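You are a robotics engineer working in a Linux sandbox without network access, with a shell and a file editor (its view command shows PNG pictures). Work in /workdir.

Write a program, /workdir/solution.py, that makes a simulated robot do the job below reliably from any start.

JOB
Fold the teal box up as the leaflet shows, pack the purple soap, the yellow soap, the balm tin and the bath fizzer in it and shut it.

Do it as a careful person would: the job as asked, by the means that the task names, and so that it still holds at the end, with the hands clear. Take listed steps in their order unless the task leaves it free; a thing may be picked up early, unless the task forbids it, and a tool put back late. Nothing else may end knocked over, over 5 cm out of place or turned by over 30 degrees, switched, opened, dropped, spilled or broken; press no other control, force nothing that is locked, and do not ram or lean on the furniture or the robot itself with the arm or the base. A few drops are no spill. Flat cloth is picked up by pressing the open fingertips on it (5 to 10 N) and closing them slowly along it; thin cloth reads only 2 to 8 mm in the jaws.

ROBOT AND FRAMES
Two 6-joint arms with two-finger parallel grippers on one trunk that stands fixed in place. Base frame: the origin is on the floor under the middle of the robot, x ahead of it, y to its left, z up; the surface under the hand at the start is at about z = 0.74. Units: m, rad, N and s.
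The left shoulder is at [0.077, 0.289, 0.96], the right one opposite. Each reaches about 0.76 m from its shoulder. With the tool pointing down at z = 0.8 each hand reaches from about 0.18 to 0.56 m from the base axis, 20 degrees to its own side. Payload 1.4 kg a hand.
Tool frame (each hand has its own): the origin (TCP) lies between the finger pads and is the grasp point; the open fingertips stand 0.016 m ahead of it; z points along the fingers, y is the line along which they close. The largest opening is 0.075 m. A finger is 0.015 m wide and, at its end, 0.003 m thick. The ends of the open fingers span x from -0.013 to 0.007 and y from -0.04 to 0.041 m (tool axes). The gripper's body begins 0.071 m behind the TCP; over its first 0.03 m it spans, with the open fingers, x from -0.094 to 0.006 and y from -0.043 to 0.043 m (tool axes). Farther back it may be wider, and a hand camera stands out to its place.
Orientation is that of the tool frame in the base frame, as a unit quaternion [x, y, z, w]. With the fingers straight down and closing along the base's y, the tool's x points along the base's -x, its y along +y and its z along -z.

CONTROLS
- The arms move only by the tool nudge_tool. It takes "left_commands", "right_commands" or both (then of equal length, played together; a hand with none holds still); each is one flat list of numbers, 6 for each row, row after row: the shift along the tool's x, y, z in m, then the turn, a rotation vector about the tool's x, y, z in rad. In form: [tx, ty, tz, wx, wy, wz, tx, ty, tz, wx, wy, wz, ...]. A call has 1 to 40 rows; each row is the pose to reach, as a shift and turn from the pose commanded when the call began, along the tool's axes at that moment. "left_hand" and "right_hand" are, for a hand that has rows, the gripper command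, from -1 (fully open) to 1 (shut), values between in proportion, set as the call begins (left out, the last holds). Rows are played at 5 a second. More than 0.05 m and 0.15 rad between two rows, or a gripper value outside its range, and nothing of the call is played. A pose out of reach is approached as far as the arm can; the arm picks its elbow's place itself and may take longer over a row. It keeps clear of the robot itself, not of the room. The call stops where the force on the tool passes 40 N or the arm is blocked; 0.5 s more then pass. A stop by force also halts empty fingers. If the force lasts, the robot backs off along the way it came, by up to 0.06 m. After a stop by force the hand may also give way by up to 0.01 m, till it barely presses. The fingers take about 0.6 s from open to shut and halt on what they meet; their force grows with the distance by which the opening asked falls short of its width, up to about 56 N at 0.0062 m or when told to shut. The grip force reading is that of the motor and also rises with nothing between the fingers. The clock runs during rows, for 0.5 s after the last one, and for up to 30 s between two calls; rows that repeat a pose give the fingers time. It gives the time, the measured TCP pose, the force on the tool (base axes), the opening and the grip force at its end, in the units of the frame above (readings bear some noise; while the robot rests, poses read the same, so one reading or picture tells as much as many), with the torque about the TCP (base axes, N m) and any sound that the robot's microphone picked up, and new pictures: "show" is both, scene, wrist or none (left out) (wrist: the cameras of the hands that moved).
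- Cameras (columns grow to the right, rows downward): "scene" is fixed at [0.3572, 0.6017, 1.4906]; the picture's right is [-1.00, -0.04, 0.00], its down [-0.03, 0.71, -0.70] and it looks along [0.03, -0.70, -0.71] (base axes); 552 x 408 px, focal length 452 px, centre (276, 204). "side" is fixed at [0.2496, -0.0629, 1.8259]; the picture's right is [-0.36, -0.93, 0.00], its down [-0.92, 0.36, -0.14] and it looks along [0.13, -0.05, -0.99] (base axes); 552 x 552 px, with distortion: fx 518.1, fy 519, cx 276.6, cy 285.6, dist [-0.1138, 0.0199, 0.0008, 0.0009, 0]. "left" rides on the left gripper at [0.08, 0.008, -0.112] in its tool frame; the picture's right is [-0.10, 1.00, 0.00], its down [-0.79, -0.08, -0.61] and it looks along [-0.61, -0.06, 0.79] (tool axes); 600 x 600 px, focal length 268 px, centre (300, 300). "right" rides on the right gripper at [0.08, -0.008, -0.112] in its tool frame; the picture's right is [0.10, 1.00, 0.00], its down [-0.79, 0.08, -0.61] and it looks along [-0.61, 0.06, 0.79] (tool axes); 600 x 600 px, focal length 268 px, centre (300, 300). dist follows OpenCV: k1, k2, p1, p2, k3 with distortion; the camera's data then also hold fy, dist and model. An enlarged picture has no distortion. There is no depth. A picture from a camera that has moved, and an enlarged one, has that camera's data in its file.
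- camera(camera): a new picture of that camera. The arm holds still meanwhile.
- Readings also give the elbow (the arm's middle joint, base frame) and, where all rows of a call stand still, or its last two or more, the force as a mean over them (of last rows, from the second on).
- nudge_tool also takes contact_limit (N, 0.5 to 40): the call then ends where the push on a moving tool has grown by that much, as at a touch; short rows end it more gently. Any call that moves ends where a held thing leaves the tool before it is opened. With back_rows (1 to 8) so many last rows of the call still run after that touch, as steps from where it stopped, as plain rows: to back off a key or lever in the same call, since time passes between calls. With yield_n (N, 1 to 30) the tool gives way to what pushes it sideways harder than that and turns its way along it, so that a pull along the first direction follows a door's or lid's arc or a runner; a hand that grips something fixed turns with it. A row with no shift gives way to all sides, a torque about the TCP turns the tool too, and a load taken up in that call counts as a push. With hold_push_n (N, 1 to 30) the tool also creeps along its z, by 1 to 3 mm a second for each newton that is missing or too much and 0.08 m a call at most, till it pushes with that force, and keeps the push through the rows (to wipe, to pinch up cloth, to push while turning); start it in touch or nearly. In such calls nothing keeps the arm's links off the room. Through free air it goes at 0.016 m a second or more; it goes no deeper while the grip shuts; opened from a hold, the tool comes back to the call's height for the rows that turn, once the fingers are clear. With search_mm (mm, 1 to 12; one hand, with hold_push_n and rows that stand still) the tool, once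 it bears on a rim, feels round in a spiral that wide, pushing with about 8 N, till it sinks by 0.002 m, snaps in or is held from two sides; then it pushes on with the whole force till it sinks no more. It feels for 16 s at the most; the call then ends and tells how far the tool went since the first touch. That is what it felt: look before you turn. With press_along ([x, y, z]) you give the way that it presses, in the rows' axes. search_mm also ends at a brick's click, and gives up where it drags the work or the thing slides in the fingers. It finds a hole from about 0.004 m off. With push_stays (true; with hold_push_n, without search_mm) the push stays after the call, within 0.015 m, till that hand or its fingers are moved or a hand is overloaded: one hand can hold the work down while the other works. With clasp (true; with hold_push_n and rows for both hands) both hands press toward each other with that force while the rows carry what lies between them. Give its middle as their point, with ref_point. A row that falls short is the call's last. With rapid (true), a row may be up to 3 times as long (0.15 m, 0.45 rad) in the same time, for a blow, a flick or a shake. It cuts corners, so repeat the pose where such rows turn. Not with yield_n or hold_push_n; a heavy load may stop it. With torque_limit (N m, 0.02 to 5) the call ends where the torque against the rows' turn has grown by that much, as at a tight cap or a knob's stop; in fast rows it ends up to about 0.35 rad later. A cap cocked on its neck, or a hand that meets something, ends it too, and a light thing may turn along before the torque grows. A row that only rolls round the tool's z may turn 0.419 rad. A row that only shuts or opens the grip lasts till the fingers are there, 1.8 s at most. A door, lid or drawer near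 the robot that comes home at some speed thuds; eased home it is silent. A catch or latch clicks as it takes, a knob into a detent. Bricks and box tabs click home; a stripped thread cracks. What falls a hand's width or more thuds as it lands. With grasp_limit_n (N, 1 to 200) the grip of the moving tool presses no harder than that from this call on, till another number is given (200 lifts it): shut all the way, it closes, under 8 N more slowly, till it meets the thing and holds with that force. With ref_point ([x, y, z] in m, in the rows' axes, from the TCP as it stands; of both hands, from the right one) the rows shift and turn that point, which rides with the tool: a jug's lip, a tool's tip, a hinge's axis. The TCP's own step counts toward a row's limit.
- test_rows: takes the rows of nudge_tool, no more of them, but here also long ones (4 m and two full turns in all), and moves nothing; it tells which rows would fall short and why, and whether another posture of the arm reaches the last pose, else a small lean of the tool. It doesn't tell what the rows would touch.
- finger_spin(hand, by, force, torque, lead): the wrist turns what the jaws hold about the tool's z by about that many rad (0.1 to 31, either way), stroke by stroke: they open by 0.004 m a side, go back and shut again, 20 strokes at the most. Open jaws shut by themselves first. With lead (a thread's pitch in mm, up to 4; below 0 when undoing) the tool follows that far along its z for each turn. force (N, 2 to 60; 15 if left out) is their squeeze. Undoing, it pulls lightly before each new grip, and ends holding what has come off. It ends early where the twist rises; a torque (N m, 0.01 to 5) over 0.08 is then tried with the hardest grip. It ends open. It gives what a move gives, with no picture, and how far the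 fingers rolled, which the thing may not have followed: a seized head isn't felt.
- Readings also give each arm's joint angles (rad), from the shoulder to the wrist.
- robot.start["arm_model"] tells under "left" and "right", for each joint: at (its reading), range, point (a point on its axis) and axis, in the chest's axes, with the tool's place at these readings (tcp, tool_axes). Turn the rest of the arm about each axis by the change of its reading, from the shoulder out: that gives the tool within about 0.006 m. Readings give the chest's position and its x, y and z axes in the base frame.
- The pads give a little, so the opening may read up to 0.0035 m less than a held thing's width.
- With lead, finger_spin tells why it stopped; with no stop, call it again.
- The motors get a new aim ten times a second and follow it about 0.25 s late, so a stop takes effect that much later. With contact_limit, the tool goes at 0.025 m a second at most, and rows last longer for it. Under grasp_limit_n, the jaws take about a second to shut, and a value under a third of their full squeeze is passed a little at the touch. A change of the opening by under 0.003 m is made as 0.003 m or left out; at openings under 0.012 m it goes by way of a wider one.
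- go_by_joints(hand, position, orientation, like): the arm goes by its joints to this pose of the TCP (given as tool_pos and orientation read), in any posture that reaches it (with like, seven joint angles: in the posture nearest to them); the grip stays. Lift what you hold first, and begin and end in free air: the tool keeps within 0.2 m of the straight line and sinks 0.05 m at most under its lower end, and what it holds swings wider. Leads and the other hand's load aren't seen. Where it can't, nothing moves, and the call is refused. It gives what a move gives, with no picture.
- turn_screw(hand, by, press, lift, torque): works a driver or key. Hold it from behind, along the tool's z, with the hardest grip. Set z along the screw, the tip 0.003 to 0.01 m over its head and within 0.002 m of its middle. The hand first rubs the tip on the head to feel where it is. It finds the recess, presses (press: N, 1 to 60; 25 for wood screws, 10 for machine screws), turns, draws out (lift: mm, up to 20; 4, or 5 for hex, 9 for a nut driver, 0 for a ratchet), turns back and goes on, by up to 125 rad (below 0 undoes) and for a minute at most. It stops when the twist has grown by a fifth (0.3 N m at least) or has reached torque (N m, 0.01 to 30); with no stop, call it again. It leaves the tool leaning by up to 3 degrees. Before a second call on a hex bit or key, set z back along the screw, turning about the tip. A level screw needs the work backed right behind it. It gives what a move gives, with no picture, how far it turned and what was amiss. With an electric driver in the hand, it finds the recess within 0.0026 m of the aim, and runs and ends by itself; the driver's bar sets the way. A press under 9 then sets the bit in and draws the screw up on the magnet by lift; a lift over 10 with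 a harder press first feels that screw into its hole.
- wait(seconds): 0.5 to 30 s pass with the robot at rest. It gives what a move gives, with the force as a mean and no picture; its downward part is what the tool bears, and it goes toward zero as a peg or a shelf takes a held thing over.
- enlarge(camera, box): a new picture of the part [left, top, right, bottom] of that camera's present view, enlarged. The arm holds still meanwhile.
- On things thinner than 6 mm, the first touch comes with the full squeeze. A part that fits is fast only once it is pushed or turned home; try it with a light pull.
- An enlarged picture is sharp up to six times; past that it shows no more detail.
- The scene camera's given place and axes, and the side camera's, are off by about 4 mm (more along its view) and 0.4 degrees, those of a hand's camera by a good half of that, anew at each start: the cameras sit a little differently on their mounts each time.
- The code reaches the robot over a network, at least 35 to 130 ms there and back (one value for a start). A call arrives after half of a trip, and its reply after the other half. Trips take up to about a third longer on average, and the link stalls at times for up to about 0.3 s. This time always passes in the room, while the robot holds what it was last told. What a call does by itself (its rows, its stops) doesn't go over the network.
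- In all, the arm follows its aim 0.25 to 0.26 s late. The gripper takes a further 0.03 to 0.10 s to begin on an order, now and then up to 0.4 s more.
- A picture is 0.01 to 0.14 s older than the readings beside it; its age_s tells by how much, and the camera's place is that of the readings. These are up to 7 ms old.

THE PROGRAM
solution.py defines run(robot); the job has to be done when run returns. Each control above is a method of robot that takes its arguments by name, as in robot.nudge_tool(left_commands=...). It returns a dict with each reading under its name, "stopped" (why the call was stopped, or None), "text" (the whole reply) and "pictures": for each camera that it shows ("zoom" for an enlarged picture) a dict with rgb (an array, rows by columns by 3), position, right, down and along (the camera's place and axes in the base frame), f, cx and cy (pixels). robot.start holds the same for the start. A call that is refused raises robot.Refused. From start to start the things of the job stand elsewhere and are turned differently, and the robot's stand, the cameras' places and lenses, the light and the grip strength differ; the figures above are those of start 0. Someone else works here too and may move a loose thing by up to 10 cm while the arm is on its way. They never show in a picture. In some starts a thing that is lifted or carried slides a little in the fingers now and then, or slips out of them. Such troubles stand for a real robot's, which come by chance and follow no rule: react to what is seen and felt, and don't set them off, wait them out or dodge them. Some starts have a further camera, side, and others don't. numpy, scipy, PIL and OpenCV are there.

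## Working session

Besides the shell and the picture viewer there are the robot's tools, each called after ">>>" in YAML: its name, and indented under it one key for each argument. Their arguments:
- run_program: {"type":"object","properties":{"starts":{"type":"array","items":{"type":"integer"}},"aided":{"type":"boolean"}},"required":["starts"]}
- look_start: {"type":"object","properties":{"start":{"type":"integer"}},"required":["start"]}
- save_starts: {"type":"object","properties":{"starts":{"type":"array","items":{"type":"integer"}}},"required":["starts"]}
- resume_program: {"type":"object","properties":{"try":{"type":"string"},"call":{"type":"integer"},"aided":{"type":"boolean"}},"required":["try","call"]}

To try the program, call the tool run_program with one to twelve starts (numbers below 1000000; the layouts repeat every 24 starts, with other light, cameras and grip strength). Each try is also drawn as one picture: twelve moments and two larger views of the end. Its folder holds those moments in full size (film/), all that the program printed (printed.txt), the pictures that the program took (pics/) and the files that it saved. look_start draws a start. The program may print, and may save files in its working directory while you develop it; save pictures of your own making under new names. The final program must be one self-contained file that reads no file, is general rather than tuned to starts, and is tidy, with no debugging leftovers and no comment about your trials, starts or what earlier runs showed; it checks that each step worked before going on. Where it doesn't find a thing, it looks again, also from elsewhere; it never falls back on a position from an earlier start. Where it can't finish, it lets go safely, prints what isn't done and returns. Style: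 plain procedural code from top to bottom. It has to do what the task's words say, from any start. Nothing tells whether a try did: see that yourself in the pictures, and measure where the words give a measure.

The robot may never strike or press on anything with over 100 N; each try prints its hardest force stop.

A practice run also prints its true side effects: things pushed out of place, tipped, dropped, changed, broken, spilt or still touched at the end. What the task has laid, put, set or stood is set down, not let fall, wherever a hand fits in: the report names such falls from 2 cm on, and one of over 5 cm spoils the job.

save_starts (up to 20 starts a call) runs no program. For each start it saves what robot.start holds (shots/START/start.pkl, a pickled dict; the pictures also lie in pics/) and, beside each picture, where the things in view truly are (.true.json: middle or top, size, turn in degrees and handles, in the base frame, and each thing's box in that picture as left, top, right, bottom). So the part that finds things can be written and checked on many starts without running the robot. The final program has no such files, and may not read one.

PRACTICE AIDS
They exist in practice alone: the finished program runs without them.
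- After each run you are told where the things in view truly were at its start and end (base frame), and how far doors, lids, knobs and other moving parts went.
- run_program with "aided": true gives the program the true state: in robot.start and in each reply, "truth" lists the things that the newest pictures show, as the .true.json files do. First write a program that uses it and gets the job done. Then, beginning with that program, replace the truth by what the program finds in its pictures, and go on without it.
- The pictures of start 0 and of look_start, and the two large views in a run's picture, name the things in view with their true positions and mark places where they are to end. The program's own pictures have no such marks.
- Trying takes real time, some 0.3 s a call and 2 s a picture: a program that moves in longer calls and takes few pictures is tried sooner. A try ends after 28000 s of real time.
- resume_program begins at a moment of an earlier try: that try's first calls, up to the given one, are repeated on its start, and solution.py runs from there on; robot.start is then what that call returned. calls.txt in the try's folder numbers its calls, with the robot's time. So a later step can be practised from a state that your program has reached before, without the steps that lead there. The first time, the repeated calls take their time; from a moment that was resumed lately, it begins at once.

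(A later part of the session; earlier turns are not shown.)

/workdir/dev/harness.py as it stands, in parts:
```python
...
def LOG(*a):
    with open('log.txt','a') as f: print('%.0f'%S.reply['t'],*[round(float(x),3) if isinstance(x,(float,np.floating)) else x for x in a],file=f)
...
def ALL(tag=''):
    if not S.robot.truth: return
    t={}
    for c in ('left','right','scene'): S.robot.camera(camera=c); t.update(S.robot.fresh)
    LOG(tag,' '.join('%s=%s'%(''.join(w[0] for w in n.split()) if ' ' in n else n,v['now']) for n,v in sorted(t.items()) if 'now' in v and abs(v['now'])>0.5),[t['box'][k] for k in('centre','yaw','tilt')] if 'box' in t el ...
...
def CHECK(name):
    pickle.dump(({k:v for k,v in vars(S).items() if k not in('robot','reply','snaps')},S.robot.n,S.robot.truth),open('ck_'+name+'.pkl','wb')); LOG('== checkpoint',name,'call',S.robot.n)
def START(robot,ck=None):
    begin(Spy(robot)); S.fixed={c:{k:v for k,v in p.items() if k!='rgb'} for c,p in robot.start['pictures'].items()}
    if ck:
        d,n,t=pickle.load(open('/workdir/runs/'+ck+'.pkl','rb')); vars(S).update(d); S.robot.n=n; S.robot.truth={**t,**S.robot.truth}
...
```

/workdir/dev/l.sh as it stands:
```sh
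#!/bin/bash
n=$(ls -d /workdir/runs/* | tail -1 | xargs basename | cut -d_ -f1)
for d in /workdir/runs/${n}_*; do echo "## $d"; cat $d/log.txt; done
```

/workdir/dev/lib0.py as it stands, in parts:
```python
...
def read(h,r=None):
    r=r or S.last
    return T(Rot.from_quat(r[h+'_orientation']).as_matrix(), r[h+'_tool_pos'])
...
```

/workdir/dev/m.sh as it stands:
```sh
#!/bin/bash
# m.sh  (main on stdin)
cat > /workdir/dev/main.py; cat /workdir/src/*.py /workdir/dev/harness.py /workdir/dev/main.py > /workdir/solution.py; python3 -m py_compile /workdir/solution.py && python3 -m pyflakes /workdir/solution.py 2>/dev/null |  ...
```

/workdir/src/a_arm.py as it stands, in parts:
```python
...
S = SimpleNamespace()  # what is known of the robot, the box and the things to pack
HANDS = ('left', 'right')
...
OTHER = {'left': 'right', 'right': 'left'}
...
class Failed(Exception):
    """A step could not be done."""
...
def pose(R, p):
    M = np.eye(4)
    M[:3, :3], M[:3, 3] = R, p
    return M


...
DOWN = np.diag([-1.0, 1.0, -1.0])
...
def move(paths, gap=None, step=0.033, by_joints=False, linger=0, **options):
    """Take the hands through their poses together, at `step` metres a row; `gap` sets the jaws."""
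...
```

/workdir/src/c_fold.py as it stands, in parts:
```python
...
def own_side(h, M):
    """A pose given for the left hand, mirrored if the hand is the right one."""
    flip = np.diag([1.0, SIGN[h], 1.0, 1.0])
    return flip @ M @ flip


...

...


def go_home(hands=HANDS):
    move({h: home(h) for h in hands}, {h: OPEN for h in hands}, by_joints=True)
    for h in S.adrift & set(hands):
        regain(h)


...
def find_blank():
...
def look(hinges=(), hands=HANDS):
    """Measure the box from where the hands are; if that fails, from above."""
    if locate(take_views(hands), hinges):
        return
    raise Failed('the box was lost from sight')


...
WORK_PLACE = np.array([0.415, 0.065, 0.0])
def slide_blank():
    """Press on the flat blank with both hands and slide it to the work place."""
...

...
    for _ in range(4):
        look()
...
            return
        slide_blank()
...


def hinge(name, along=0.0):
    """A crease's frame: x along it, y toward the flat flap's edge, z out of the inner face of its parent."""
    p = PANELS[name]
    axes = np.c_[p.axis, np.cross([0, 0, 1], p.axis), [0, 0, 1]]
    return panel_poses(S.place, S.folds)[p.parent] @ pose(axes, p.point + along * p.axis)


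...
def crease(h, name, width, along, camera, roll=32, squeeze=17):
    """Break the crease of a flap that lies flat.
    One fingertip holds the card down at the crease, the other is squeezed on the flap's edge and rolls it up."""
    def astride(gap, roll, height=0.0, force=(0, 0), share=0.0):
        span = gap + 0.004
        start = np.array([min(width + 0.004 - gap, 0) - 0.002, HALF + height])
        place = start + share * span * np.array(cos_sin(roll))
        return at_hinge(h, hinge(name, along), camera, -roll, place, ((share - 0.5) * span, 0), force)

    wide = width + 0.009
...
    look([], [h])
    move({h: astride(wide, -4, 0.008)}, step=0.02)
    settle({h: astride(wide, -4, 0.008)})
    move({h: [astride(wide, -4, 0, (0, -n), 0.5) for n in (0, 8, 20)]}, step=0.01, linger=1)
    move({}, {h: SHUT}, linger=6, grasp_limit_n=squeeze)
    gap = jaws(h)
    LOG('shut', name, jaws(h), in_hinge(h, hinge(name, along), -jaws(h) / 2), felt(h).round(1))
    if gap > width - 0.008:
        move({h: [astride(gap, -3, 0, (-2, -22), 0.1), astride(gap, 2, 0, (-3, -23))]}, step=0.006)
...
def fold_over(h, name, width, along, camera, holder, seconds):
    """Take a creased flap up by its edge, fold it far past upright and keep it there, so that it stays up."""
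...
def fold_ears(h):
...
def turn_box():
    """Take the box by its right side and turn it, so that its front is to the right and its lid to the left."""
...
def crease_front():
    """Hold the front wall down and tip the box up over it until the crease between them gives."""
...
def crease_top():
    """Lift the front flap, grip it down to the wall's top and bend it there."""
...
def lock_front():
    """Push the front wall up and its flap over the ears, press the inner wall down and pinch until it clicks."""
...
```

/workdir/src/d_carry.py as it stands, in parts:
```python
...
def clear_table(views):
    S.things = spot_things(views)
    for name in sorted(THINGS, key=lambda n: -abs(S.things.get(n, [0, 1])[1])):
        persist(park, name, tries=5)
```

>>> run_program:
  starts: [8,6,7]
  aided: true

```text
start 8: the program ran to its end; ended at 147 s after 89 calls; force stops 0; side effects: none; picture: runs/033_start8/film.png
truly, at the start (base frame, m): teal box middle [0.383, 0.05, 0.741], turned -90.0 degrees; purple soap middle [0.28, 0.381, 0.751], turned 131.0 degrees; teal box inside top [0.385, 0.05, 0.743], turned -90.0 degrees; yellow soap middle [0.314, -0.124, 0.751], turned 79.0 degrees; balm tin middle [0.337, 0.262, 0.75], turned 87.0 degrees; bath fizzer middle [0.252, -0.205, 0.752], turned 98.0 degrees; teal box right front ear middle [0.283, -0.063, 0.741], turned to -0.0 degrees (shut 90.0, open 0.0); teal box right side middle [0.383, -0.063, 0.741], turned to 0.0 degrees (shut 90.0, open 0.0); teal box left front ear middle [0.283, 0.163, 0.741], turned to -0.0 degrees (shut 90.0, open 0.0); teal box left side middle [0.383, 0.163, 0.741], turned to 0.0 degrees (shut 90.0, open 0.0); teal box front wall middle [0.285,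 0.05, 0.741], turned to -0.0 degrees (shut 90.0, open 0.0); teal box wall top middle [0.26, 0.05, 0.741], turned to -0.0 degrees (shut 90.0, open 0.0); teal box inner wall middle [0.236, 0.05, 0.741], turned to 0.0 degrees (shut 90.0, open 0.0); teal box right back ear middle [0.481, -0.063, 0.741], turned to 0.0 degrees (shut 90.0, open 0.0); teal box left back ear middle [0.481, 0.163, 0.741], turned to 0.0 degrees (shut 90.0, open 0.0); teal box back wall middle [0.482, 0.05, 0.741], turned to -0.0 degrees (shut 90.0, open 0.0)
truly, at the end (base frame, m): teal box middle [0.403, 0.058, 0.742], turned -92.0 degrees; purple soap middle [0.298, 0.432, 0.751], turned 179.0 degrees; teal box inside top [0.405, 0.058, 0.743], turned -92.0 degrees; yellow soap middle [0.279, -0.407, 0.751], turned -2.0 degrees; balm tin middle [0.4, 0.434, 0.75], turned 118.0 degrees; bath fizzer middle [0.285, -0.311, 0.752], turned 50.0 degrees; teal box right side middle [0.4, -0.056, 0.742], turned to 0.0 degrees (shut 90.0, open 0.0); teal box right front ear middle [0.3, -0.053, 0.742], turned to 0.0 degrees (shut 90.0, open 0.0); teal box front wall middle [0.305, 0.06, 0.742], turned to 0.1 degrees (shut 90.0, open 0.0); teal box right back ear middle [0.497, -0.058, 0.742], turned to 0.0 degrees (shut 90.0, open 0.0); teal box wall top middle [0.28, 0.061, 0.742], turned to -0.0 degrees (shut 90.0, open 0.0); teal box back wall middle [0.501, 0.055, 0.742], turned to -0.0 degrees (shut 90.0, open 0.0); teal box inner wall middle [0.255, 0.061, 0.742], turned to -0.0 degrees (shut 90.0, open 0.0); teal box left side middle [0.406, 0.17, 0.746], turned to 10.7 degrees (shut 90.0, open 0.0); teal box left front ear middle [0.306, 0.173, 0.745], turned to 0.0 degrees (shut 90.0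, open 0.0); teal box right lid wing middle [0.594, -0.051, 0.742], turned to 0.0 degrees (shut 90.0, open 0.0)
truly, parts that move: teal box right front ear turns from 90 (shut) to 0 (open) degrees: -0 at the start, -0 to -0 on the way, 0 at the end; teal box right side turns from 90 (shut) to 0 (open) degrees: 0 at the start, 0 to 0 on the way, 0 at the end; teal box left front ear turns from 90 (shut) to 0 (open) degrees: -0 at the start, -0 to -0 on the way, 0 at the end; teal box left side turns from 90 (shut) to 0 (open) degrees: 0 at the start, 0 to 34.4 on the way, 10.7 at the end; teal box front wall turns from 90 (shut) to 0 (open) degrees: -0 at the start, -0 to 0.1 on the way, 0.1 at the end; teal box wall top turns from 90 (shut) to 0 (open) degrees: -0 at the start, -0 to -0 on the way, -0 at the end; teal box inner wall turns from 90 (shut) to 0 (open) degrees: 0 at the start, 0 to 0 on the way, -0 at the end; teal box right back ear turns from 90 (shut) to 0 (open) degrees: 0 at the start, 0 to 0 on the way, 0 at the end

start 6: the program ran to its end; ended at 137 s after 89 calls; force stops 0; side effects: none; picture: runs/033_start6/film.png
truly, at the start (base frame, m): teal box middle [0.436, -0.015, 0.741], turned -96.0 degrees; purple soap middle [0.405, 0.209, 0.751], turned -13.0 degrees; teal box inside top [0.438, -0.015, 0.743], turned -96.0 degrees; yellow soap middle [0.422, -0.248, 0.751], turned -63.0 degrees; balm tin middle [0.595, 0.199, 0.75], turned 30.0 degrees; bath fizzer middle [0.31, -0.252, 0.752], turned 74.0 degrees; teal box left front ear middle [0.348, 0.108, 0.741], turned to -0.0 degrees (shut 90.0, open 0.0); teal box left side middle [0.448, 0.098, 0.741], turned to 0.0 degrees (shut 90.0, open 0.0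); teal box right front ear middle [0.325, -0.117, 0.741], turned to -0.0 degrees (shut 90.0, open 0.0); teal box front wall middle [0.338, -0.004, 0.741], turned to -0.0 degrees (shut 90.0, open 0.0); teal box wall top middle [0.314, -0.002, 0.741], turned to -0.0 degrees (shut 90.0, open 0.0); teal box inner wall middle [0.289, 0.001, 0.741], turned to 0.0 degrees (shut 90.0, open 0.0); teal box right side middle [0.424, -0.127, 0.741], turned to 0.0 degrees (shut 90.0, open 0.0); teal box left back ear middle [0.545, 0.087, 0.741], turned to 0.0 degrees (shut 90.0, open 0.0); teal box back wall middle [0.534, -0.025, 0.741], turned to -0.0 degrees (shut 90.0, open 0.0); teal box right back ear middle [0.521, -0.137, 0.741], turned to 0.0 degrees (shut 90.0, open 0.0)
truly, at the end (base frame, m): teal box middle [0.422, 0.036, 0.742], turned -91.0 degrees; purple soap middle [0.305, 0.432, 0.751], turned -2.0 degrees; teal box inside top [0.424, 0.036, 0.743], turned -91.0 degrees; yellow soap middle [0.274, -0.412, 0.751], turned -2.0 degrees; balm tin middle [0.409, 0.431, 0.75], turned 58.0 degrees; bath fizzer middle [0.279, -0.313, 0.752], turned 59.0 degrees; teal box right side middle [0.42, -0.077, 0.742], turned to 0.0 degrees (shut 90.0, open 0.0); teal box right front ear middle [0.319, -0.074, 0.742], turned to 0.0 degrees (shut 90.0, open 0.0); teal box front wall middle [0.324, 0.039, 0.742], turned to 0.0 degrees (shut 90.0, open 0.0); teal box wall top middle [0.299, 0.039, 0.742], turned to -0.0 degrees (shut 90.0, open 0.0); teal box right back ear middle [0.517, -0.079, 0.742], turned to 0.1 degrees (shut 90.0, open 0.0); teal box inner wall middle [0.275, 0.04, 0.742], turned to -0.0 degrees (shut 90.0, open 0.0); teal box back wall middle [0.521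, 0.034, 0.742], turned to 0.0 degrees (shut 90.0, open 0.0); teal box left side middle [0.425, 0.149, 0.746], turned to 10.8 degrees (shut 90.0, open 0.0); teal box left front ear middle [0.325, 0.151, 0.746], turned to 0.0 degrees (shut 90.0, open 0.0); teal box left back ear middle [0.522, 0.147, 0.746], turned to 0.0 degrees (shut 90.0, open 0.0)
truly, parts that move: teal box left front ear turns from 90 (shut) to 0 (open) degrees: -0 at the start, -0 to -0 on the way, 0 at the end; teal box left side turns from 90 (shut) to 0 (open) degrees: 0 at the start, 0 to 35.6 on the way, 10.8 at the end; teal box right front ear turns from 90 (shut) to 0 (open) degrees: -0 at the start, -0 to -0 on the way, 0 at the end; teal box front wall turns from 90 (shut) to 0 (open) degrees: -0 at the start, -0 to -0 on the way, 0 at the end; teal box wall top turns from 90 (shut) to 0 (open) degrees: -0 at the start, -0 to -0 on the way, -0 at the end; teal box inner wall turns from 90 (shut) to 0 (open) degrees: 0 at the start, 0 to 0 on the way, -0 at the end; teal box right side turns from 90 (shut) to 0 (open) degrees: 0 at the start, 0 to 0 on the way, 0 at the end; teal box left back ear turns from 90 (shut) to 0 (open) degrees: 0 at the start, 0 to 0 on the way, 0 at the end

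start 7: the program ran to its end; ended at 142 s after 87 calls; force stops 0; side effects: none; picture: runs/033_start7/film.png
truly, at the start (base frame, m): teal box middle [0.338, -0.02, 0.741], turned -121.0 degrees; purple soap middle [0.295, 0.186, 0.751], turned -87.0 degrees; teal box inside top [0.339, -0.021, 0.743], turned -121.0 degrees; yellow soap middle [0.467, -0.314, 0.751], turned 113.0 degrees; balm tin middle [0.441, 0.221, 0.75], turned -100.0 degrees; bath fizzer middle [0.371, -0.275, 0.752], turned 64.0 degrees; teal box wall top middle [0.232, 0.043, 0.741], turned to -0.0 degrees (shut 90.0, open 0.0); teal box front wall middle [0.253, 0.031, 0.741], turned to -0.0 degrees (shut 90.0, open 0.0); teal box inner wall middle [0.211, 0.056, 0.741], turned to 0.0 degrees (shut 90.0, open 0.0); teal box left front ear middle [0.31, 0.128, 0.741], turned to -0.0 degrees (shut 90.0, open 0.0); teal box left side middle [0.396, 0.077, 0.741], turned to 0.0 degrees (shut 90.0, open 0.0); teal box right front ear middle [0.193, -0.065, 0.741], turned to -0.0 degrees (shut 90.0, open 0.0); teal box right side middle [0.279, -0.117, 0.741], turned to 0.0 degrees (shut 90.0, open 0.0); teal box right back ear middle [0.363, -0.167, 0.741], turned to 0.0 degrees (shut 90.0, open 0.0); teal box back wall middle [0.422, -0.071, 0.741], turned to -0.0 degrees (shut 90.0, open 0.0); teal box left back ear middle [0.479, 0.026, 0.741], turned to 0.0 degrees (shut 90.0, open 0.0)
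truly, at the end (base frame, m): teal box middle [0.392, 0.067, 0.742], turned -101.0 degrees; purple soap middle [0.388, 0.441, 0.751], turned 1.0 degrees; teal box inside top [0.393, 0.067, 0.743], turned -101.0 degrees; yellow soap middle [0.295, -0.411, 0.751], turned -179.0 degrees; balm tin middle [0.288, 0.44, 0.75], turned -57.0 degrees; bath fizzer middle [0.296, -0.313, 0.752], turned 56.0 degrees; teal box right side middle [0.37, -0.044, 0.742], turned to 0.0 degrees (shut 90.0, open 0.0); teal box right front ear middle [0.272, -0.025, 0.742], turned to 0.0 degrees (shut 90.0, open 0.0); teal box front wall middle [0.295, 0.086, 0.742], turned to 0.2 degrees (shut 90.0, open 0.0); teal box wall top middle [0.271, 0.091, 0.742], turned to -0.0 degrees (shut 90.0, open 0.0); teal box right back ear middle [0.466, -0.063, 0.742], turned to 0.1 degrees (shut 90.0, open 0.0); teal box back wall middle [0.488, 0.048, 0.742], turned to -0.0 degrees (shut 90.0, open 0.0); teal box inner wall middle [0.247, 0.095, 0.742], turned to -0.0 degrees (shut 90.0, open 0.0); teal box left side middle [0.414, 0.177, 0.747], turned to 13.4 degrees (shut 90.0, open 0.0); teal box left front ear middle [0.315, 0.197, 0.746], turned to 0.0 degrees (shut 90.0, open 0.0); teal box left back ear middle [0.509, 0.158, 0.747], turned to 0.1 degrees (shut 90.0, open 0.0)
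truly, parts that move: teal box wall top turns from 90 (shut) to 0 (open) degrees: -0 at the start, -0 to -0 on the way, -0 at the end; teal box front wall turns from 90 (shut) to 0 (open) degrees: -0 at the start, -0 to 0.2 on the way, 0.2 at the end; teal box inner wall turns from 90 (shut) to 0 (open) degrees: 0 at the start, 0 to 0 on the way, -0 at the end; teal box left front ear turns from 90 (shut) to 0 (open) degrees: -0 at the start, -0 to -0 on the way, 0 at the end; teal box left side turns from 90 (shut) to 0 (open) degrees: 0 at the start, 0 to 13.6 on the way, 13.4 at the end; teal box right front ear turns from 90 (shut) to 0 (open) degrees: -0 at the start, -0 to -0 on the way, 0 at the end; teal box right side turns from 90 (shut) to 0 (open) degrees: 0 at the start, 0 to 0 on the way, 0 at the end; teal box right back ear turns from 90 (shut) to 0 (open) degrees: 0 at the start, 0 to 0.1 on the way, 0.1 at the end
```

```bash
cd /workdir; dev/l.sh | cut -c1-200
```

```text
## /workdir/runs/033_start6
34 gripped bath fizzer [ 0.319  -0.2475 -0.0034] 0 191 178 0.045 [ 0.3163 -0.2482  0.7494] 13.6
37 down bath fizzer 0.045 [ 0.2867 -0.3095  0.7504] [ 0.4 -0.3  2.7]
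50 gripped yellow soap [ 0.4318 -0.2375  2.0775] 0 119 180 0.042 [ 0.4304 -0.2382  0.7512] 14.1
56 down yellow soap 0.042 [ 0.2875 -0.4097  0.7524] [ 0.2 -0.1  0.9]
69 gripped purple soap [0.3994 0.2186 2.9624] 0 170 180 0.042 [0.3973 0.2189 0.7502] 13.6
74 down purple soap 0.042 [0.2877 0.4389 0.7509] [ 0.1 -0.1  2.1]
88 gripped balm tin [0.5954 0.2164 2.8304] -30 171 203 0.042 [0.5932 0.2181 0.7526] 13.1
94 down balm tin 0.042 [0.3943 0.4423 0.7603] [ 1.9  0.8 -5.4]
106 slid [(array([ 0.0027, -0.0023, -0.0022]), array([-0.8,  2.4, -4.4])), (array([0.0033, 0.0077, 0.0007]), array([-1.1,  3.2, -5.5]))] box=[0.42, 0.039, 0.741]
110 == checkpoint slid call 73
124 shut left side 0.046 [-0.0007 -0.0036] [  1.1  -0.4 -18.6]
130 rolled 0.039 [-0.0018 -0.0021] [  1.4  -6.9 -22.2] ls=35.6
135 creased 12.303 ls=10.8
135 !!STOP 89 None ['pproached as far as the arm can: row 6 (row 6: the arm would meet the other arm; short by 0.005 m and 0.0 rad)']
137 Traceback (most recent call last):
  File "solution.py", line 1151, in run
    try: main(robot)
         ~~~~^^^^^^^
  File "solution.py", line 1171, in main
    crease('left', 'right side', 0.043, 0.03, 180)
    ~~~~~~^^^^^^^^^^^^^^^^^^^^^^^^^^^^^^^^^^^^^^^^
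  File "solution.py", line 771, in crease
    move({h: astride(wide, -4, 0.06)}, {h: wide}, by_joints=True)
    ~~~~^^^^^^^^^^^^^^^^^^^^^^^^^^^^^^^^^^^^^^^^^^^^^^^^^^^^^^^^^
  File "solution.py", line 217, in move
    play_rows({h: r + r[-1:] * linger for h, r in rows.items()}, gap, options)
    ~~~~~~~~~^^^^^^^^^^^^^^^^^^^^^^^^^^^^^^^^^^^^^^^^^^^^^^^^^^^^^^^^^^^^^^^^^
  File "solution.py", line 1162, in play_rows
    _play(rows, gap, options)
    ~~~~~^^^^^^^^^^^^^^^^^^^^
  File "solution.py", line 199, in play_rows
    raise Failed('a move was cut short')
<run_path>.Failed: a move was cut short

## /workdir/runs/033_start7
35 gripped yellow soap [ 0.4615 -0.315   1.9731] 0 113 180 0.042 [ 0.458  -0.3159  0.7513] 16.6
40 down yellow soap 0.042 [ 0.2862 -0.4109  0.7517] [0.1 0.7 2.2]
53 gripped bath fizzer [ 0.3647 -0.276   2.8004] 0 185 178 0.045 [ 0.3617 -0.2784  0.7521] 15.8
57 down bath fizzer 0.045 [ 0.2859 -0.3116  0.7522] [-0.1  0.5  1.7]
70 gripped balm tin [0.4411 0.2199 2.7651] 0 168 211 0.043 [0.4388 0.2227 0.7514] 14.7
75 down balm tin 0.043 [0.2857 0.4404 0.7511] [ 0.4 -0.6  2.1]
91 gripped purple soap [0.296  0.1851 1.6222] 0 93 180 0.042 [0.2924 0.1875 0.7504] 15.3
98 down purple soap 0.042 [0.3878 0.4424 0.7516] [ 0.2 -0.6  1. ]
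111 slid [(array([-0.0065,  0.0031, -0.0008]), array([ 1.3,  1.5, -5.3])), (array([-0.0107,  0.0067,  0.0006]), array([ 2.9,  2.3, -6. ]))] box=[0.395, 0.055, 0.741]
111 !!LIMIT right joint 3 8.7 call 70 slide_blank
116 == checkpoint slid call 73
128 shut left side 0.048 [-0.0012 -0.0008] [ -0.2   0.1 -19. ]
134 rolled 0.026 [-0.0038  0.0007] [ -0.1  -4.8 -22. ] ls=13.6
140 creased 16.473 ls=13.4
140 !!STOP 87 None ['pproached as far as the arm can: row 6 (row 6: the arm would meet the other arm; short by 0.021 m and 0.0 rad)']
142 Traceback (most recent call last):
  File "solution.py", line 1151, in run
    try: main(robot)
         ~~~~^^^^^^^
  File "solution.py", line 1171, in main
    crease('left', 'right side', 0.043, 0.03, 180)
    ~~~~~~^^^^^^^^^^^^^^^^^^^^^^^^^^^^^^^^^^^^^^^^
  File "solution.py", line 771, in crease
    move({h: astride(wide, -4, 0.06)}, {h: wide}, by_joints=True)
    ~~~~^^^^^^^^^^^^^^^^^^^^^^^^^^^^^^^^^^^^^^^^^^^^^^^^^^^^^^^^^
  File "solution.py", line 217, in move
    play_rows({h: r + r[-1:] * linger for h, r in rows.items()}, gap, options)
    ~~~~~~~~~^^^^^^^^^^^^^^^^^^^^^^^^^^^^^^^^^^^^^^^^^^^^^^^^^^^^^^^^^^^^^^^^^
  File "solution.py", line 1162, in play_rows
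    _play(rows, gap, options)
    ~~~~~^^^^^^^^^^^^^^^^^^^^
  File "solution.py", line 199, in play_rows
    raise Failed('a move was cut short')
<run_path>.Failed: a move was cut short

## /workdir/runs/033_start8
38 gripped purple soap [0.2728 0.3861 2.3066] 0 132 180 0.042 [0.2691 0.3846 0.7503] 14.6
43 down purple soap 0.042 [0.2873 0.4387 0.7513] [ 0.  -0.   1.8]
57 gripped balm tin [0.3313 0.2652 2.8606] 0 173 203 0.042 [0.3292 0.2652 0.7526] 14.9
61 down balm tin 0.042 [0.3886 0.4411 0.7542] [-0.1 -0.1 -0.3]
75 gripped bath fizzer [ 0.257  -0.2038  2.9078] 0 226 178 0.045 [ 0.2524 -0.2058  0.7504] 15.1
81 down bath fizzer 0.045 [ 0.2874 -0.3102  0.7523] [ 0.1 -0.1  1. ]
96 gripped yellow soap [ 0.319  -0.1208  1.4047] 0 260 180 0.042 [ 0.3159 -0.1203  0.7494] 15.6
103 down yellow soap 0.042 [ 0.2874 -0.4089  0.7515] [ 0.2 -0.1  1.5]
115 slid [(array([-0.0086,  0.0012, -0.0016]), array([ 2.7,  0.4, -5.1])), (array([-0.0091,  0.003 ,  0.0006]), array([ 2.2,  0.6, -5.6]))] box=[0.404, 0.056, 0.741]
119 == checkpoint slid call 73
133 shut left side 0.047 [-0.0001 -0.0034] [  0.1  -0.2 -17.9]
139 rolled 0.039 [-0.0032 -0.0018] [  0.8  -6.2 -22.3] ls=34.4
145 creased 15.085 ls=10.7
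145 !!STOP 89 None ['pproached as far as the arm can: row 7 (row 7: the arm would meet the other arm; short by 0.027 m and 0.0 rad)']
147 Traceback (most recent call last):
  File "solution.py", line 1151, in run
    try: main(robot)
         ~~~~^^^^^^^
  File "solution.py", line 1171, in main
    crease('left', 'right side', 0.043, 0.03, 180)
    ~~~~~~^^^^^^^^^^^^^^^^^^^^^^^^^^^^^^^^^^^^^^^^
  File "solution.py", line 771, in crease
    move({h: astride(wide, -4, 0.06)}, {h: wide}, by_joints=True)
    ~~~~^^^^^^^^^^^^^^^^^^^^^^^^^^^^^^^^^^^^^^^^^^^^^^^^^^^^^^^^^
  File "solution.py", line 217, in move
    play_rows({h: r + r[-1:] * linger for h, r in rows.items()}, gap, options)
    ~~~~~~~~~^^^^^^^^^^^^^^^^^^^^^^^^^^^^^^^^^^^^^^^^^^^^^^^^^^^^^^^^^^^^^^^^^
  File "solution.py", line 1162, in play_rows
    _play(rows, gap, options)
    ~~~~~^^^^^^^^^^^^^^^^^^^^
  File "solution.py", line 199, in play_rows
    raise Failed('a move was cut short')
<run_path>.Failed: a move was cut short
```

```bash
cd /workdir; python3 - <<'E'
s=open('src/c_fold.py').read()
s=s.replace('''def go_home(''','''def aside(h):
    return own_side(h, pose(DOWN, [0.30, 0.25, 0.95]))


def go_home(''')
s=s.replace('''    move({h: astride(wide, -4, 0.06)}, {h: wide}, by_joints=True)
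    look([], [h])''','''    move({h: astride(wide, -4, 0.06), OTHER[h]: aside(OTHER[h])}, {h: wide}, by_joints=True)
    look([], [h])''')
s=s.replace('''def hinge(name''','''def place_blank():
    for _ in range(4):
        look()
        off = S.place - WORK_PLACE
        LOG('off', off)
        if np.linalg.norm(off[:2]) < 0.016 and abs(off[2]) < 0.07:
            return
        slide_blank()
    raise Failed('the flat box could not be slid into reach')


def hinge(name''')
open('src/c_fold.py','w').write(s)
E
cat > /tmp/chain.py <<'E'
def main(robot):
    START(robot); S.max_stops=6
    views=find_blank()
    clear_table(views)
    place_blank(); go_home()
    CHECK('slid')
    crease('left', 'left side', 0.043, -0.02, 180)
    crease('left', 'right side', 0.043, 0.03, 180)
    go_home()
    for h in HANDS:
        fold_over(h, h+' side', 0.043, 0, 180, holding, 8)
    ALL(); CHECK('sides')
    for h in HANDS:
        fold_ears(h)
    go_home(); look([h+e for h in HANDS for e in (' side',' front ear',' back ear')]); ALL(); CHECK('ears')
    turn_box(); go_home(); ALL()
    crease_front(); go_home(); look(['front']); ALL()
    CHECK('front')
    crease_top(); ALL(); CHECK('top')
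    lock_front()
E
dev/m.sh < /tmp/chain.py
```

```text
(no output)
```

>>> run_program:
  starts: [8,7]
  aided: true

```text
start 8: the program ran to its end; ended at 348 s after 211 calls; force stops 0; side effects: none; picture: runs/034_start8/film.png
truly, at the start (base frame, m): teal box middle [0.383, 0.05, 0.741], turned -90.0 degrees; purple soap middle [0.28, 0.381, 0.751], turned 131.0 degrees; teal box inside top [0.385, 0.05, 0.743], turned -90.0 degrees; yellow soap middle [0.314, -0.124, 0.751], turned 79.0 degrees; balm tin middle [0.337, 0.262, 0.75], turned 87.0 degrees; bath fizzer middle [0.252, -0.205, 0.752], turned 98.0 degrees; teal box right front ear middle [0.283, -0.063, 0.741], turned to -0.0 degrees (shut 90.0, open 0.0); teal box right side middle [0.383, -0.063, 0.741], turned to 0.0 degrees (shut 90.0, open 0.0); teal box left front ear middle [0.283, 0.163, 0.741], turned to -0.0 degrees (shut 90.0, open 0.0); teal box left side middle [0.383, 0.163, 0.741], turned to 0.0 degrees (shut 90.0, open 0.0); teal box front wall middle [0.285, 0.05, 0.741], turned to -0.0 degrees (shut 90.0, open 0.0); teal box wall top middle [0.26, 0.05, 0.741], turned to -0.0 degrees (shut 90.0, open 0.0); teal box inner wall middle [0.236, 0.05, 0.741], turned to 0.0 degrees (shut 90.0, open 0.0); teal box right back ear middle [0.481, -0.063, 0.741], turned to 0.0 degrees (shut 90.0, open 0.0); teal box left back ear middle [0.481, 0.163, 0.741], turned to 0.0 degrees (shut 90.0, open 0.0); teal box back wall middle [0.482, 0.05, 0.741], turned to -0.0 degrees (shut 90.0, open 0.0)
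truly, at the end (base frame, m): teal box middle [0.287, 0.005, 0.742], turned -4.0 degrees; purple soap middle [0.298, 0.432, 0.751], turned 179.0 degrees; teal box inside top [0.287, 0.007, 0.743], turned -4.0 degrees; yellow soap middle [0.281, -0.407, 0.751], turned -2.0 degrees; balm tin middle [0.402, 0.434, 0.75], turned 118.0 degrees; bath fizzer middle [0.284, -0.311, 0.752], turned 50.0 degrees; teal box left front ear middle [0.21, -0.067, 0.769], turned to 80.5 degrees (shut 90.0, open 0.0); teal box left back ear middle [0.219, 0.087, 0.768], turned to 83.1 degrees (shut 90.0, open 0.0); teal box front wall middle [0.279, -0.093, 0.742], turned to 0.6 degrees (shut 90.0, open 0.0); teal box wall top middle [0.277, -0.117, 0.742], turned to -0.0 degrees (shut 90.0, open 0.0); teal box inner wall middle [0.275, -0.142, 0.742], turned to -0.0 degrees (shut 90.0, open 0.0); teal box left side middle [0.19, 0.013, 0.763], turned to 75.6 degrees (shut 90.0, open 0.0); teal box right front ear middle [0.374, -0.079, 0.776], turned to 80.2 degrees (shut 90.0, open 0.0); teal box back wall middle [0.294, 0.103, 0.742], turned to -0.2 degrees (shut 90.0, open 0.0); teal box right side middle [0.396, -0.003, 0.754], turned to 34.9 degrees (shut 90.0, open 0.0); teal box left lid wing middle [0.199, 0.207, 0.742], turned to 0.2 degrees (shut 90.0, open 0.0)
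truly, parts that move: teal box right front ear turns from 90 (shut) to 0 (open) degrees: -0 at the start, -0 to 139.3 on the way, 80.2 at the end; teal box right side turns from 90 (shut) to 0 (open) degrees: 0 at the start, 0 to 92.8 on the way, 34.9 at the end; teal box left front ear turns from 90 (shut) to 0 (open) degrees: -0 at the start, -1.6 to 139.8 on the way, 80.5 at the end; teal box left side turns from 90 (shut) to 0 (open) degrees: 0 at the start, 0 to 135.1 on the way, 75.6 at the end; teal box front wall turns from 90 (shut) to 0 (open) degrees: -0 at the start, -0 to 2.5 on the way, 0.6 at the end; teal box wall top turns from 90 (shut) to 0 (open) degrees: -0 at the start, -0 to -0 on the way, -0 at the end; teal box inner wall turns from 90 (shut) to 0 (open) degrees: 0 at the start, 0 to 0 on the way, -0 at the end; teal box right back ear turns from 90 (shut) to 0 (open) degrees: 0 at the start, -2.8 to 85.5 on the way, 48.1 at the end

start 7: the program ran to its end; ended at 132 s after 88 calls; force stops 0; side effects: none; picture: runs/034_start7/film.png
truly, at the start (base frame, m): teal box middle [0.338, -0.02, 0.741], turned -121.0 degrees; purple soap middle [0.295, 0.186, 0.751], turned -87.0 degrees; teal box inside top [0.339, -0.021, 0.743], turned -121.0 degrees; yellow soap middle [0.467, -0.314, 0.751], turned 113.0 degrees; balm tin middle [0.441, 0.221, 0.75], turned -100.0 degrees; bath fizzer middle [0.371, -0.275, 0.752], turned 64.0 degrees; teal box wall top middle [0.232, 0.043, 0.741], turned to -0.0 degrees (shut 90.0, open 0.0); teal box front wall middle [0.253, 0.031, 0.741], turned to -0.0 degrees (shut 90.0, open 0.0); teal box inner wall middle [0.211, 0.056, 0.741], turned to 0.0 degrees (shut 90.0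, open 0.0); teal box left front ear middle [0.31, 0.128, 0.741], turned to -0.0 degrees (shut 90.0, open 0.0); teal box left side middle [0.396, 0.077, 0.741], turned to 0.0 degrees (shut 90.0, open 0.0); teal box right front ear middle [0.193, -0.065, 0.741], turned to -0.0 degrees (shut 90.0, open 0.0); teal box right side middle [0.279, -0.117, 0.741], turned to 0.0 degrees (shut 90.0, open 0.0); teal box right back ear middle [0.363, -0.167, 0.741], turned to 0.0 degrees (shut 90.0, open 0.0); teal box back wall middle [0.422, -0.071, 0.741], turned to -0.0 degrees (shut 90.0, open 0.0); teal box left back ear middle [0.479, 0.026, 0.741], turned to 0.0 degrees (shut 90.0, open 0.0)
truly, at the end (base frame, m): teal box middle [0.409, 0.066, 0.742], turned -94.0 degrees; purple soap middle [0.388, 0.441, 0.751], turned 1.0 degrees; teal box inside top [0.411, 0.066, 0.743], turned -94.0 degrees; yellow soap middle [0.293, -0.411, 0.751], turned -180.0 degrees; balm tin middle [0.289, 0.441, 0.75], turned -57.0 degrees; bath fizzer middle [0.298, -0.313, 0.752], turned 55.0 degrees; teal box right back ear middle [0.498, -0.054, 0.742], turned to 0.1 degrees (shut 90.0, open 0.0); teal box left side middle [0.418, 0.179, 0.742], turned to 0.0 degrees (shut 90.0, open 0.0); teal box left back ear middle [0.515, 0.171, 0.742], turned to 0.1 degrees (shut 90.0, open 0.0); teal box right side middle [0.401, -0.047, 0.742], turned to 0.0 degrees (shut 90.0, open 0.0); teal box back wall middle [0.507, 0.059, 0.742], turned to -0.0 degrees (shut 90.0, open 0.0); teal box right lid wing middle [0.595, -0.051, 0.742], turned to 0.0 degrees (shut 90.0, open 0.0); teal box left front ear middle [0.318, 0.187, 0.742], turned to 0.0 degrees (shut 90.0, open 0.0); teal box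 lid middle [0.6, 0.052, 0.742], turned to -0.0 degrees (shut 90.0, open 0.0); teal box left lid wing middle [0.611, 0.155, 0.742], turned to 0.0 degrees (shut 90.0, open 0.0); teal box front wall middle [0.311, 0.074, 0.742], turned to 0.0 degrees (shut 90.0, open 0.0)
truly, parts that move: teal box wall top turns from 90 (shut) to 0 (open) degrees: -0 at the start, -0 to -0 on the way, -0 at the end; teal box front wall turns from 90 (shut) to 0 (open) degrees: -0 at the start, -0 to -0 on the way, 0 at the end; teal box inner wall turns from 90 (shut) to 0 (open) degrees: 0 at the start, 0 to 0 on the way, 0 at the end; teal box left front ear turns from 90 (shut) to 0 (open) degrees: -0 at the start, -0 to -0 on the way, 0 at the end; teal box left side turns from 90 (shut) to 0 (open) degrees: 0 at the start, 0 to 0 on the way, 0 at the end; teal box right front ear turns from 90 (shut) to 0 (open) degrees: -0 at the start, -0 to -0 on the way, 0 at the end; teal box right side turns from 90 (shut) to 0 (open) degrees: 0 at the start, 0 to 0 on the way, 0 at the end; teal box right back ear turns from 90 (shut) to 0 (open) degrees: 0 at the start, 0 to 0.1 on the way, 0.1 at the end
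```

```bash
cd /workdir; dev/l.sh | grep -v "gripped .* \[\|down " | cut -c1-170
```

```text
## /workdir/runs/034_start7
103 off [-0.078  -0.0851 -0.5528]
111 slid [(array([-0.0062,  0.0027, -0.0008]), array([ 1.1,  1.6, -5.3])), (array([-0.0119,  0.0079,  0.0007]), array([ 3. ,  2.4, -6.2]))] box=[0.395, 0.055, 0.741]
111 !!LIMIT right joint 3 8.7 call 70 slide_blank
112 off [-0.0194 -0.0093 -0.1917]
118 slid [(array([ 0.0003, -0.0007, -0.0008]), array([ 0.2,  2. , -5. ])), (array([-0.0141,  0.0051,  0.0002]), array([ 3.5,  1.6, -6.1]))] box=[0.407, 0.064, 0.741]
119 off [-0.0075 -0.0007 -0.111 ]
124 slid [(array([-0.0003, -0.0054, -0.0008]), array([-0.6,  2.4, -4.1])), (array([-0.0149,  0.0044,  0.0005]), array([ 3.2,  0.9, -6.1]))] box=[0.409, 0.065, 0.741]
126 off [-0.0056  0.0009 -0.0926]
131 slid [(array([-0.0005, -0.0046, -0.0009]), array([-0.7,  1.9, -4. ])), (array([-0.0143,  0.0025,  0.0002]), array([ 3. ,  0.5, -5.7]))] box=[0.409, 0.066, 0.741]
132 Traceback (most recent call last):
  File "solution.py", line 1166, in run
    try: main(robot)
         ~~~~^^^^^^^
  File "solution.py", line 1182, in main
    place_blank(); go_home()
    ~~~~~~~~~~~^^
  File "solution.py", line 749, in place_blank
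    raise Failed('the flat box could not be slid into reach')
<run_path>.Failed: the flat box could not be slid into reach

## /workdir/runs/034_start8
109 off [-0.0312 -0.0114  0.0253]
116 slid [(array([-0.009 ,  0.0004, -0.0021]), array([ 2.3,  0.8, -4.6])), (array([-0.0098,  0.0034, -0.    ]), array([ 2.2,  0.6, -5.4]))] box=[0.403, 0.057, 0.741]
117 off [-0.0102 -0.0041 -0.0033]
120 == checkpoint slid call 77
134 shut left side 0.044 [ 0.0013 -0.0037] [  0.4  -0.1 -18.1]
140 rolled 0.039 [-0.0026 -0.0019] [  1.   -6.4 -22.1] ls=35.0
146 creased 13.399 ls=10.7
160 shut right side 0.045 [ 0.0013 -0.0013] [  0.7   0.1 -19.5]
166 rolled 0.019 [-0.0074 -0.0053] [ -0.6   5.5 -22.4] rs=13.2
171 creased 14.58 rs=10.2
183 up ls=54.0 [0.0224 0.0254] [-0.4 -6.6 -0.4]
185 over ls=135.0 [-0.0227  0.0211] [ 0.2 -4.1 -4.6]
197 set left side 78.73 [ 0.4042  0.0653 -0.0453] ls=79.8
205 up rs=43.8 [0.0231 0.0259] [ 0.3  6.8 -0.2]
206 over rs=79.3 [-0.0043  0.0117] [ 0.4  6.2 -3.1]
218 set right side 52.954 [ 0.4032  0.0703 -0.0431] rs=42.9
218  lbe=-1.4 lfe=-1.4 ls=79.7 rs=42.9 [[0.409, 0.07, 0.742], -94.0, 0]
218 == checkpoint sides call 133
229 (25, 2.5) lbe=53.5 ls=79.7 [-0.7 -0.9  0.6]
230 (55, 1) lbe=69.4 ls=79.7 [-0.8 -0.2  0.6]
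232 (100, 1) lbe=123.5 ls=82.9 [-1.1  0.4  0.3]
234 (130, 1) lbe=144.2 ls=79.7 [-0.4  0.5  0.1]
240 set left back ear lbe=83.3 ls=75.1
240 !!LIMIT left joint 6 9.1 call 149 fold_ear
247 !!LIMIT left joint 6 9.1 call 150 fold_ear
248 !!LIMIT left joint 6 6.2 call 151 fold_ear
250 (25, 2.5) lfe=36.0 ls=76.2 [ 0.7 -0.1  1. ]
251 (55, 1) lfe=46.0 ls=82.6 [ 0.2 -0.1  1.8]
253 (100, 1) lfe=100.1 ls=83.9 [ 0.3 -0.1  1.1]
255 (145, 1) lfe=139.8 ls=75.9 [0.2 0.3 0.8]
262 set left front ear lfe=80.7 ls=75.6
278 (25, 2.5) rbe=-1.8 rs=44.3 [ 0.7  9.7 -7.5]
279 (55, 1) rbe=45.7 rs=88.4 [-0.2  1.7 -5.3]
281 (100, 1) rbe=54.0 rs=92.8 [-3.   1.6 -6. ]
282 (130, 1) rbe=84.9 rs=92.3 [-3.3 -0.4 -4.4]
290 set right back ear rbe=48.4 rs=53.1
299 (25, 2.5) rfe=38.0 rs=57.7 [0.8 0.5 0.2]
300 (55, 1) rfe=53.0 rs=59.9 [ 0.7  0.6 -1. ]
302 (100, 1) rfe=99.9 rs=59.4 [ 0.3  0.1 -0.1]
304 (145, 1) rfe=139.3 rs=45.6 [ 1.4 -0.9 -0.3]
311 set right front ear rfe=80.5 rs=45.6
319  lbe=83.3 lfe=80.6 ls=75.6 rbe=48.4 rfe=80.5 rs=45.6 [[0.411, 0.075, 0.742], -91.0, 0]
319 == checkpoint ears call 197
327 gripped 0.002
327 !!LIMIT right joint 4 25.6 call 201 turn_box
334 !!LIMIT right joint 4 25.6 call 202 let_go
336 !!LIMIT right joint 4 33.1 call 203 rise
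337 !!LIMIT right joint 4 30.3 call 206 go_home
342  fw=0.6 lbe=83.1 lfe=80.5 rbe=48.1 rfe=80.2 rlw=0.9 [[0.287, 0.005, 0.742], -4.0, 0]
344 !!STOP 211 None ["hed as far as the arm can: row 14 (row 14: the arm would meet the robot's body; short by 0.008 m and 0.07 rad)"]
348 ution.py", line 1194, in main
    crease_front(); go_home(); look(['front']); ALL()
    ~~~~~~~~~~~~^^
  File "solution.py", line 908, in crease_front
    grip_wall('left', 'left side', 0.04, 90, 14)
    ~~~~~~~~~^^^^^^^^^^^^^^^^^^^^^^^^^^^^^^^^^^^
  File "solution.py", line 875, in grip_wall
    move({h: on_wall(h, name, along, camera, angle, 0.06)}, {h: 0.034}, by_joints=True)
    ~~~~^^^^^^^^^^^^^^^^^^^^^^^^^^^^^^^^^^^^^^^^^^^^^^^^^^^^^^^^^^^^^^^^^^^^^^^^^^^^^^^
  File "solution.py", line 217, in move
    play_rows({h: r + r[-1:] * linger for h, r in rows.items()}, gap, options)
    ~~~~~~~~~^^^^^^^^^^^^^^^^^^^^^^^^^^^^^^^^^^^^^^^^^^^^^^^^^^^^^^^^^^^^^^^^^
  File "solution.py", line 1177, in play_rows
    _play(rows, gap, options)
    ~~~~~^^^^^^^^^^^^^^^^^^^^
  File "solution.py", line 199, in play_rows
    raise Failed('a move was cut short')
<run_path>.Failed: a move was cut short
```

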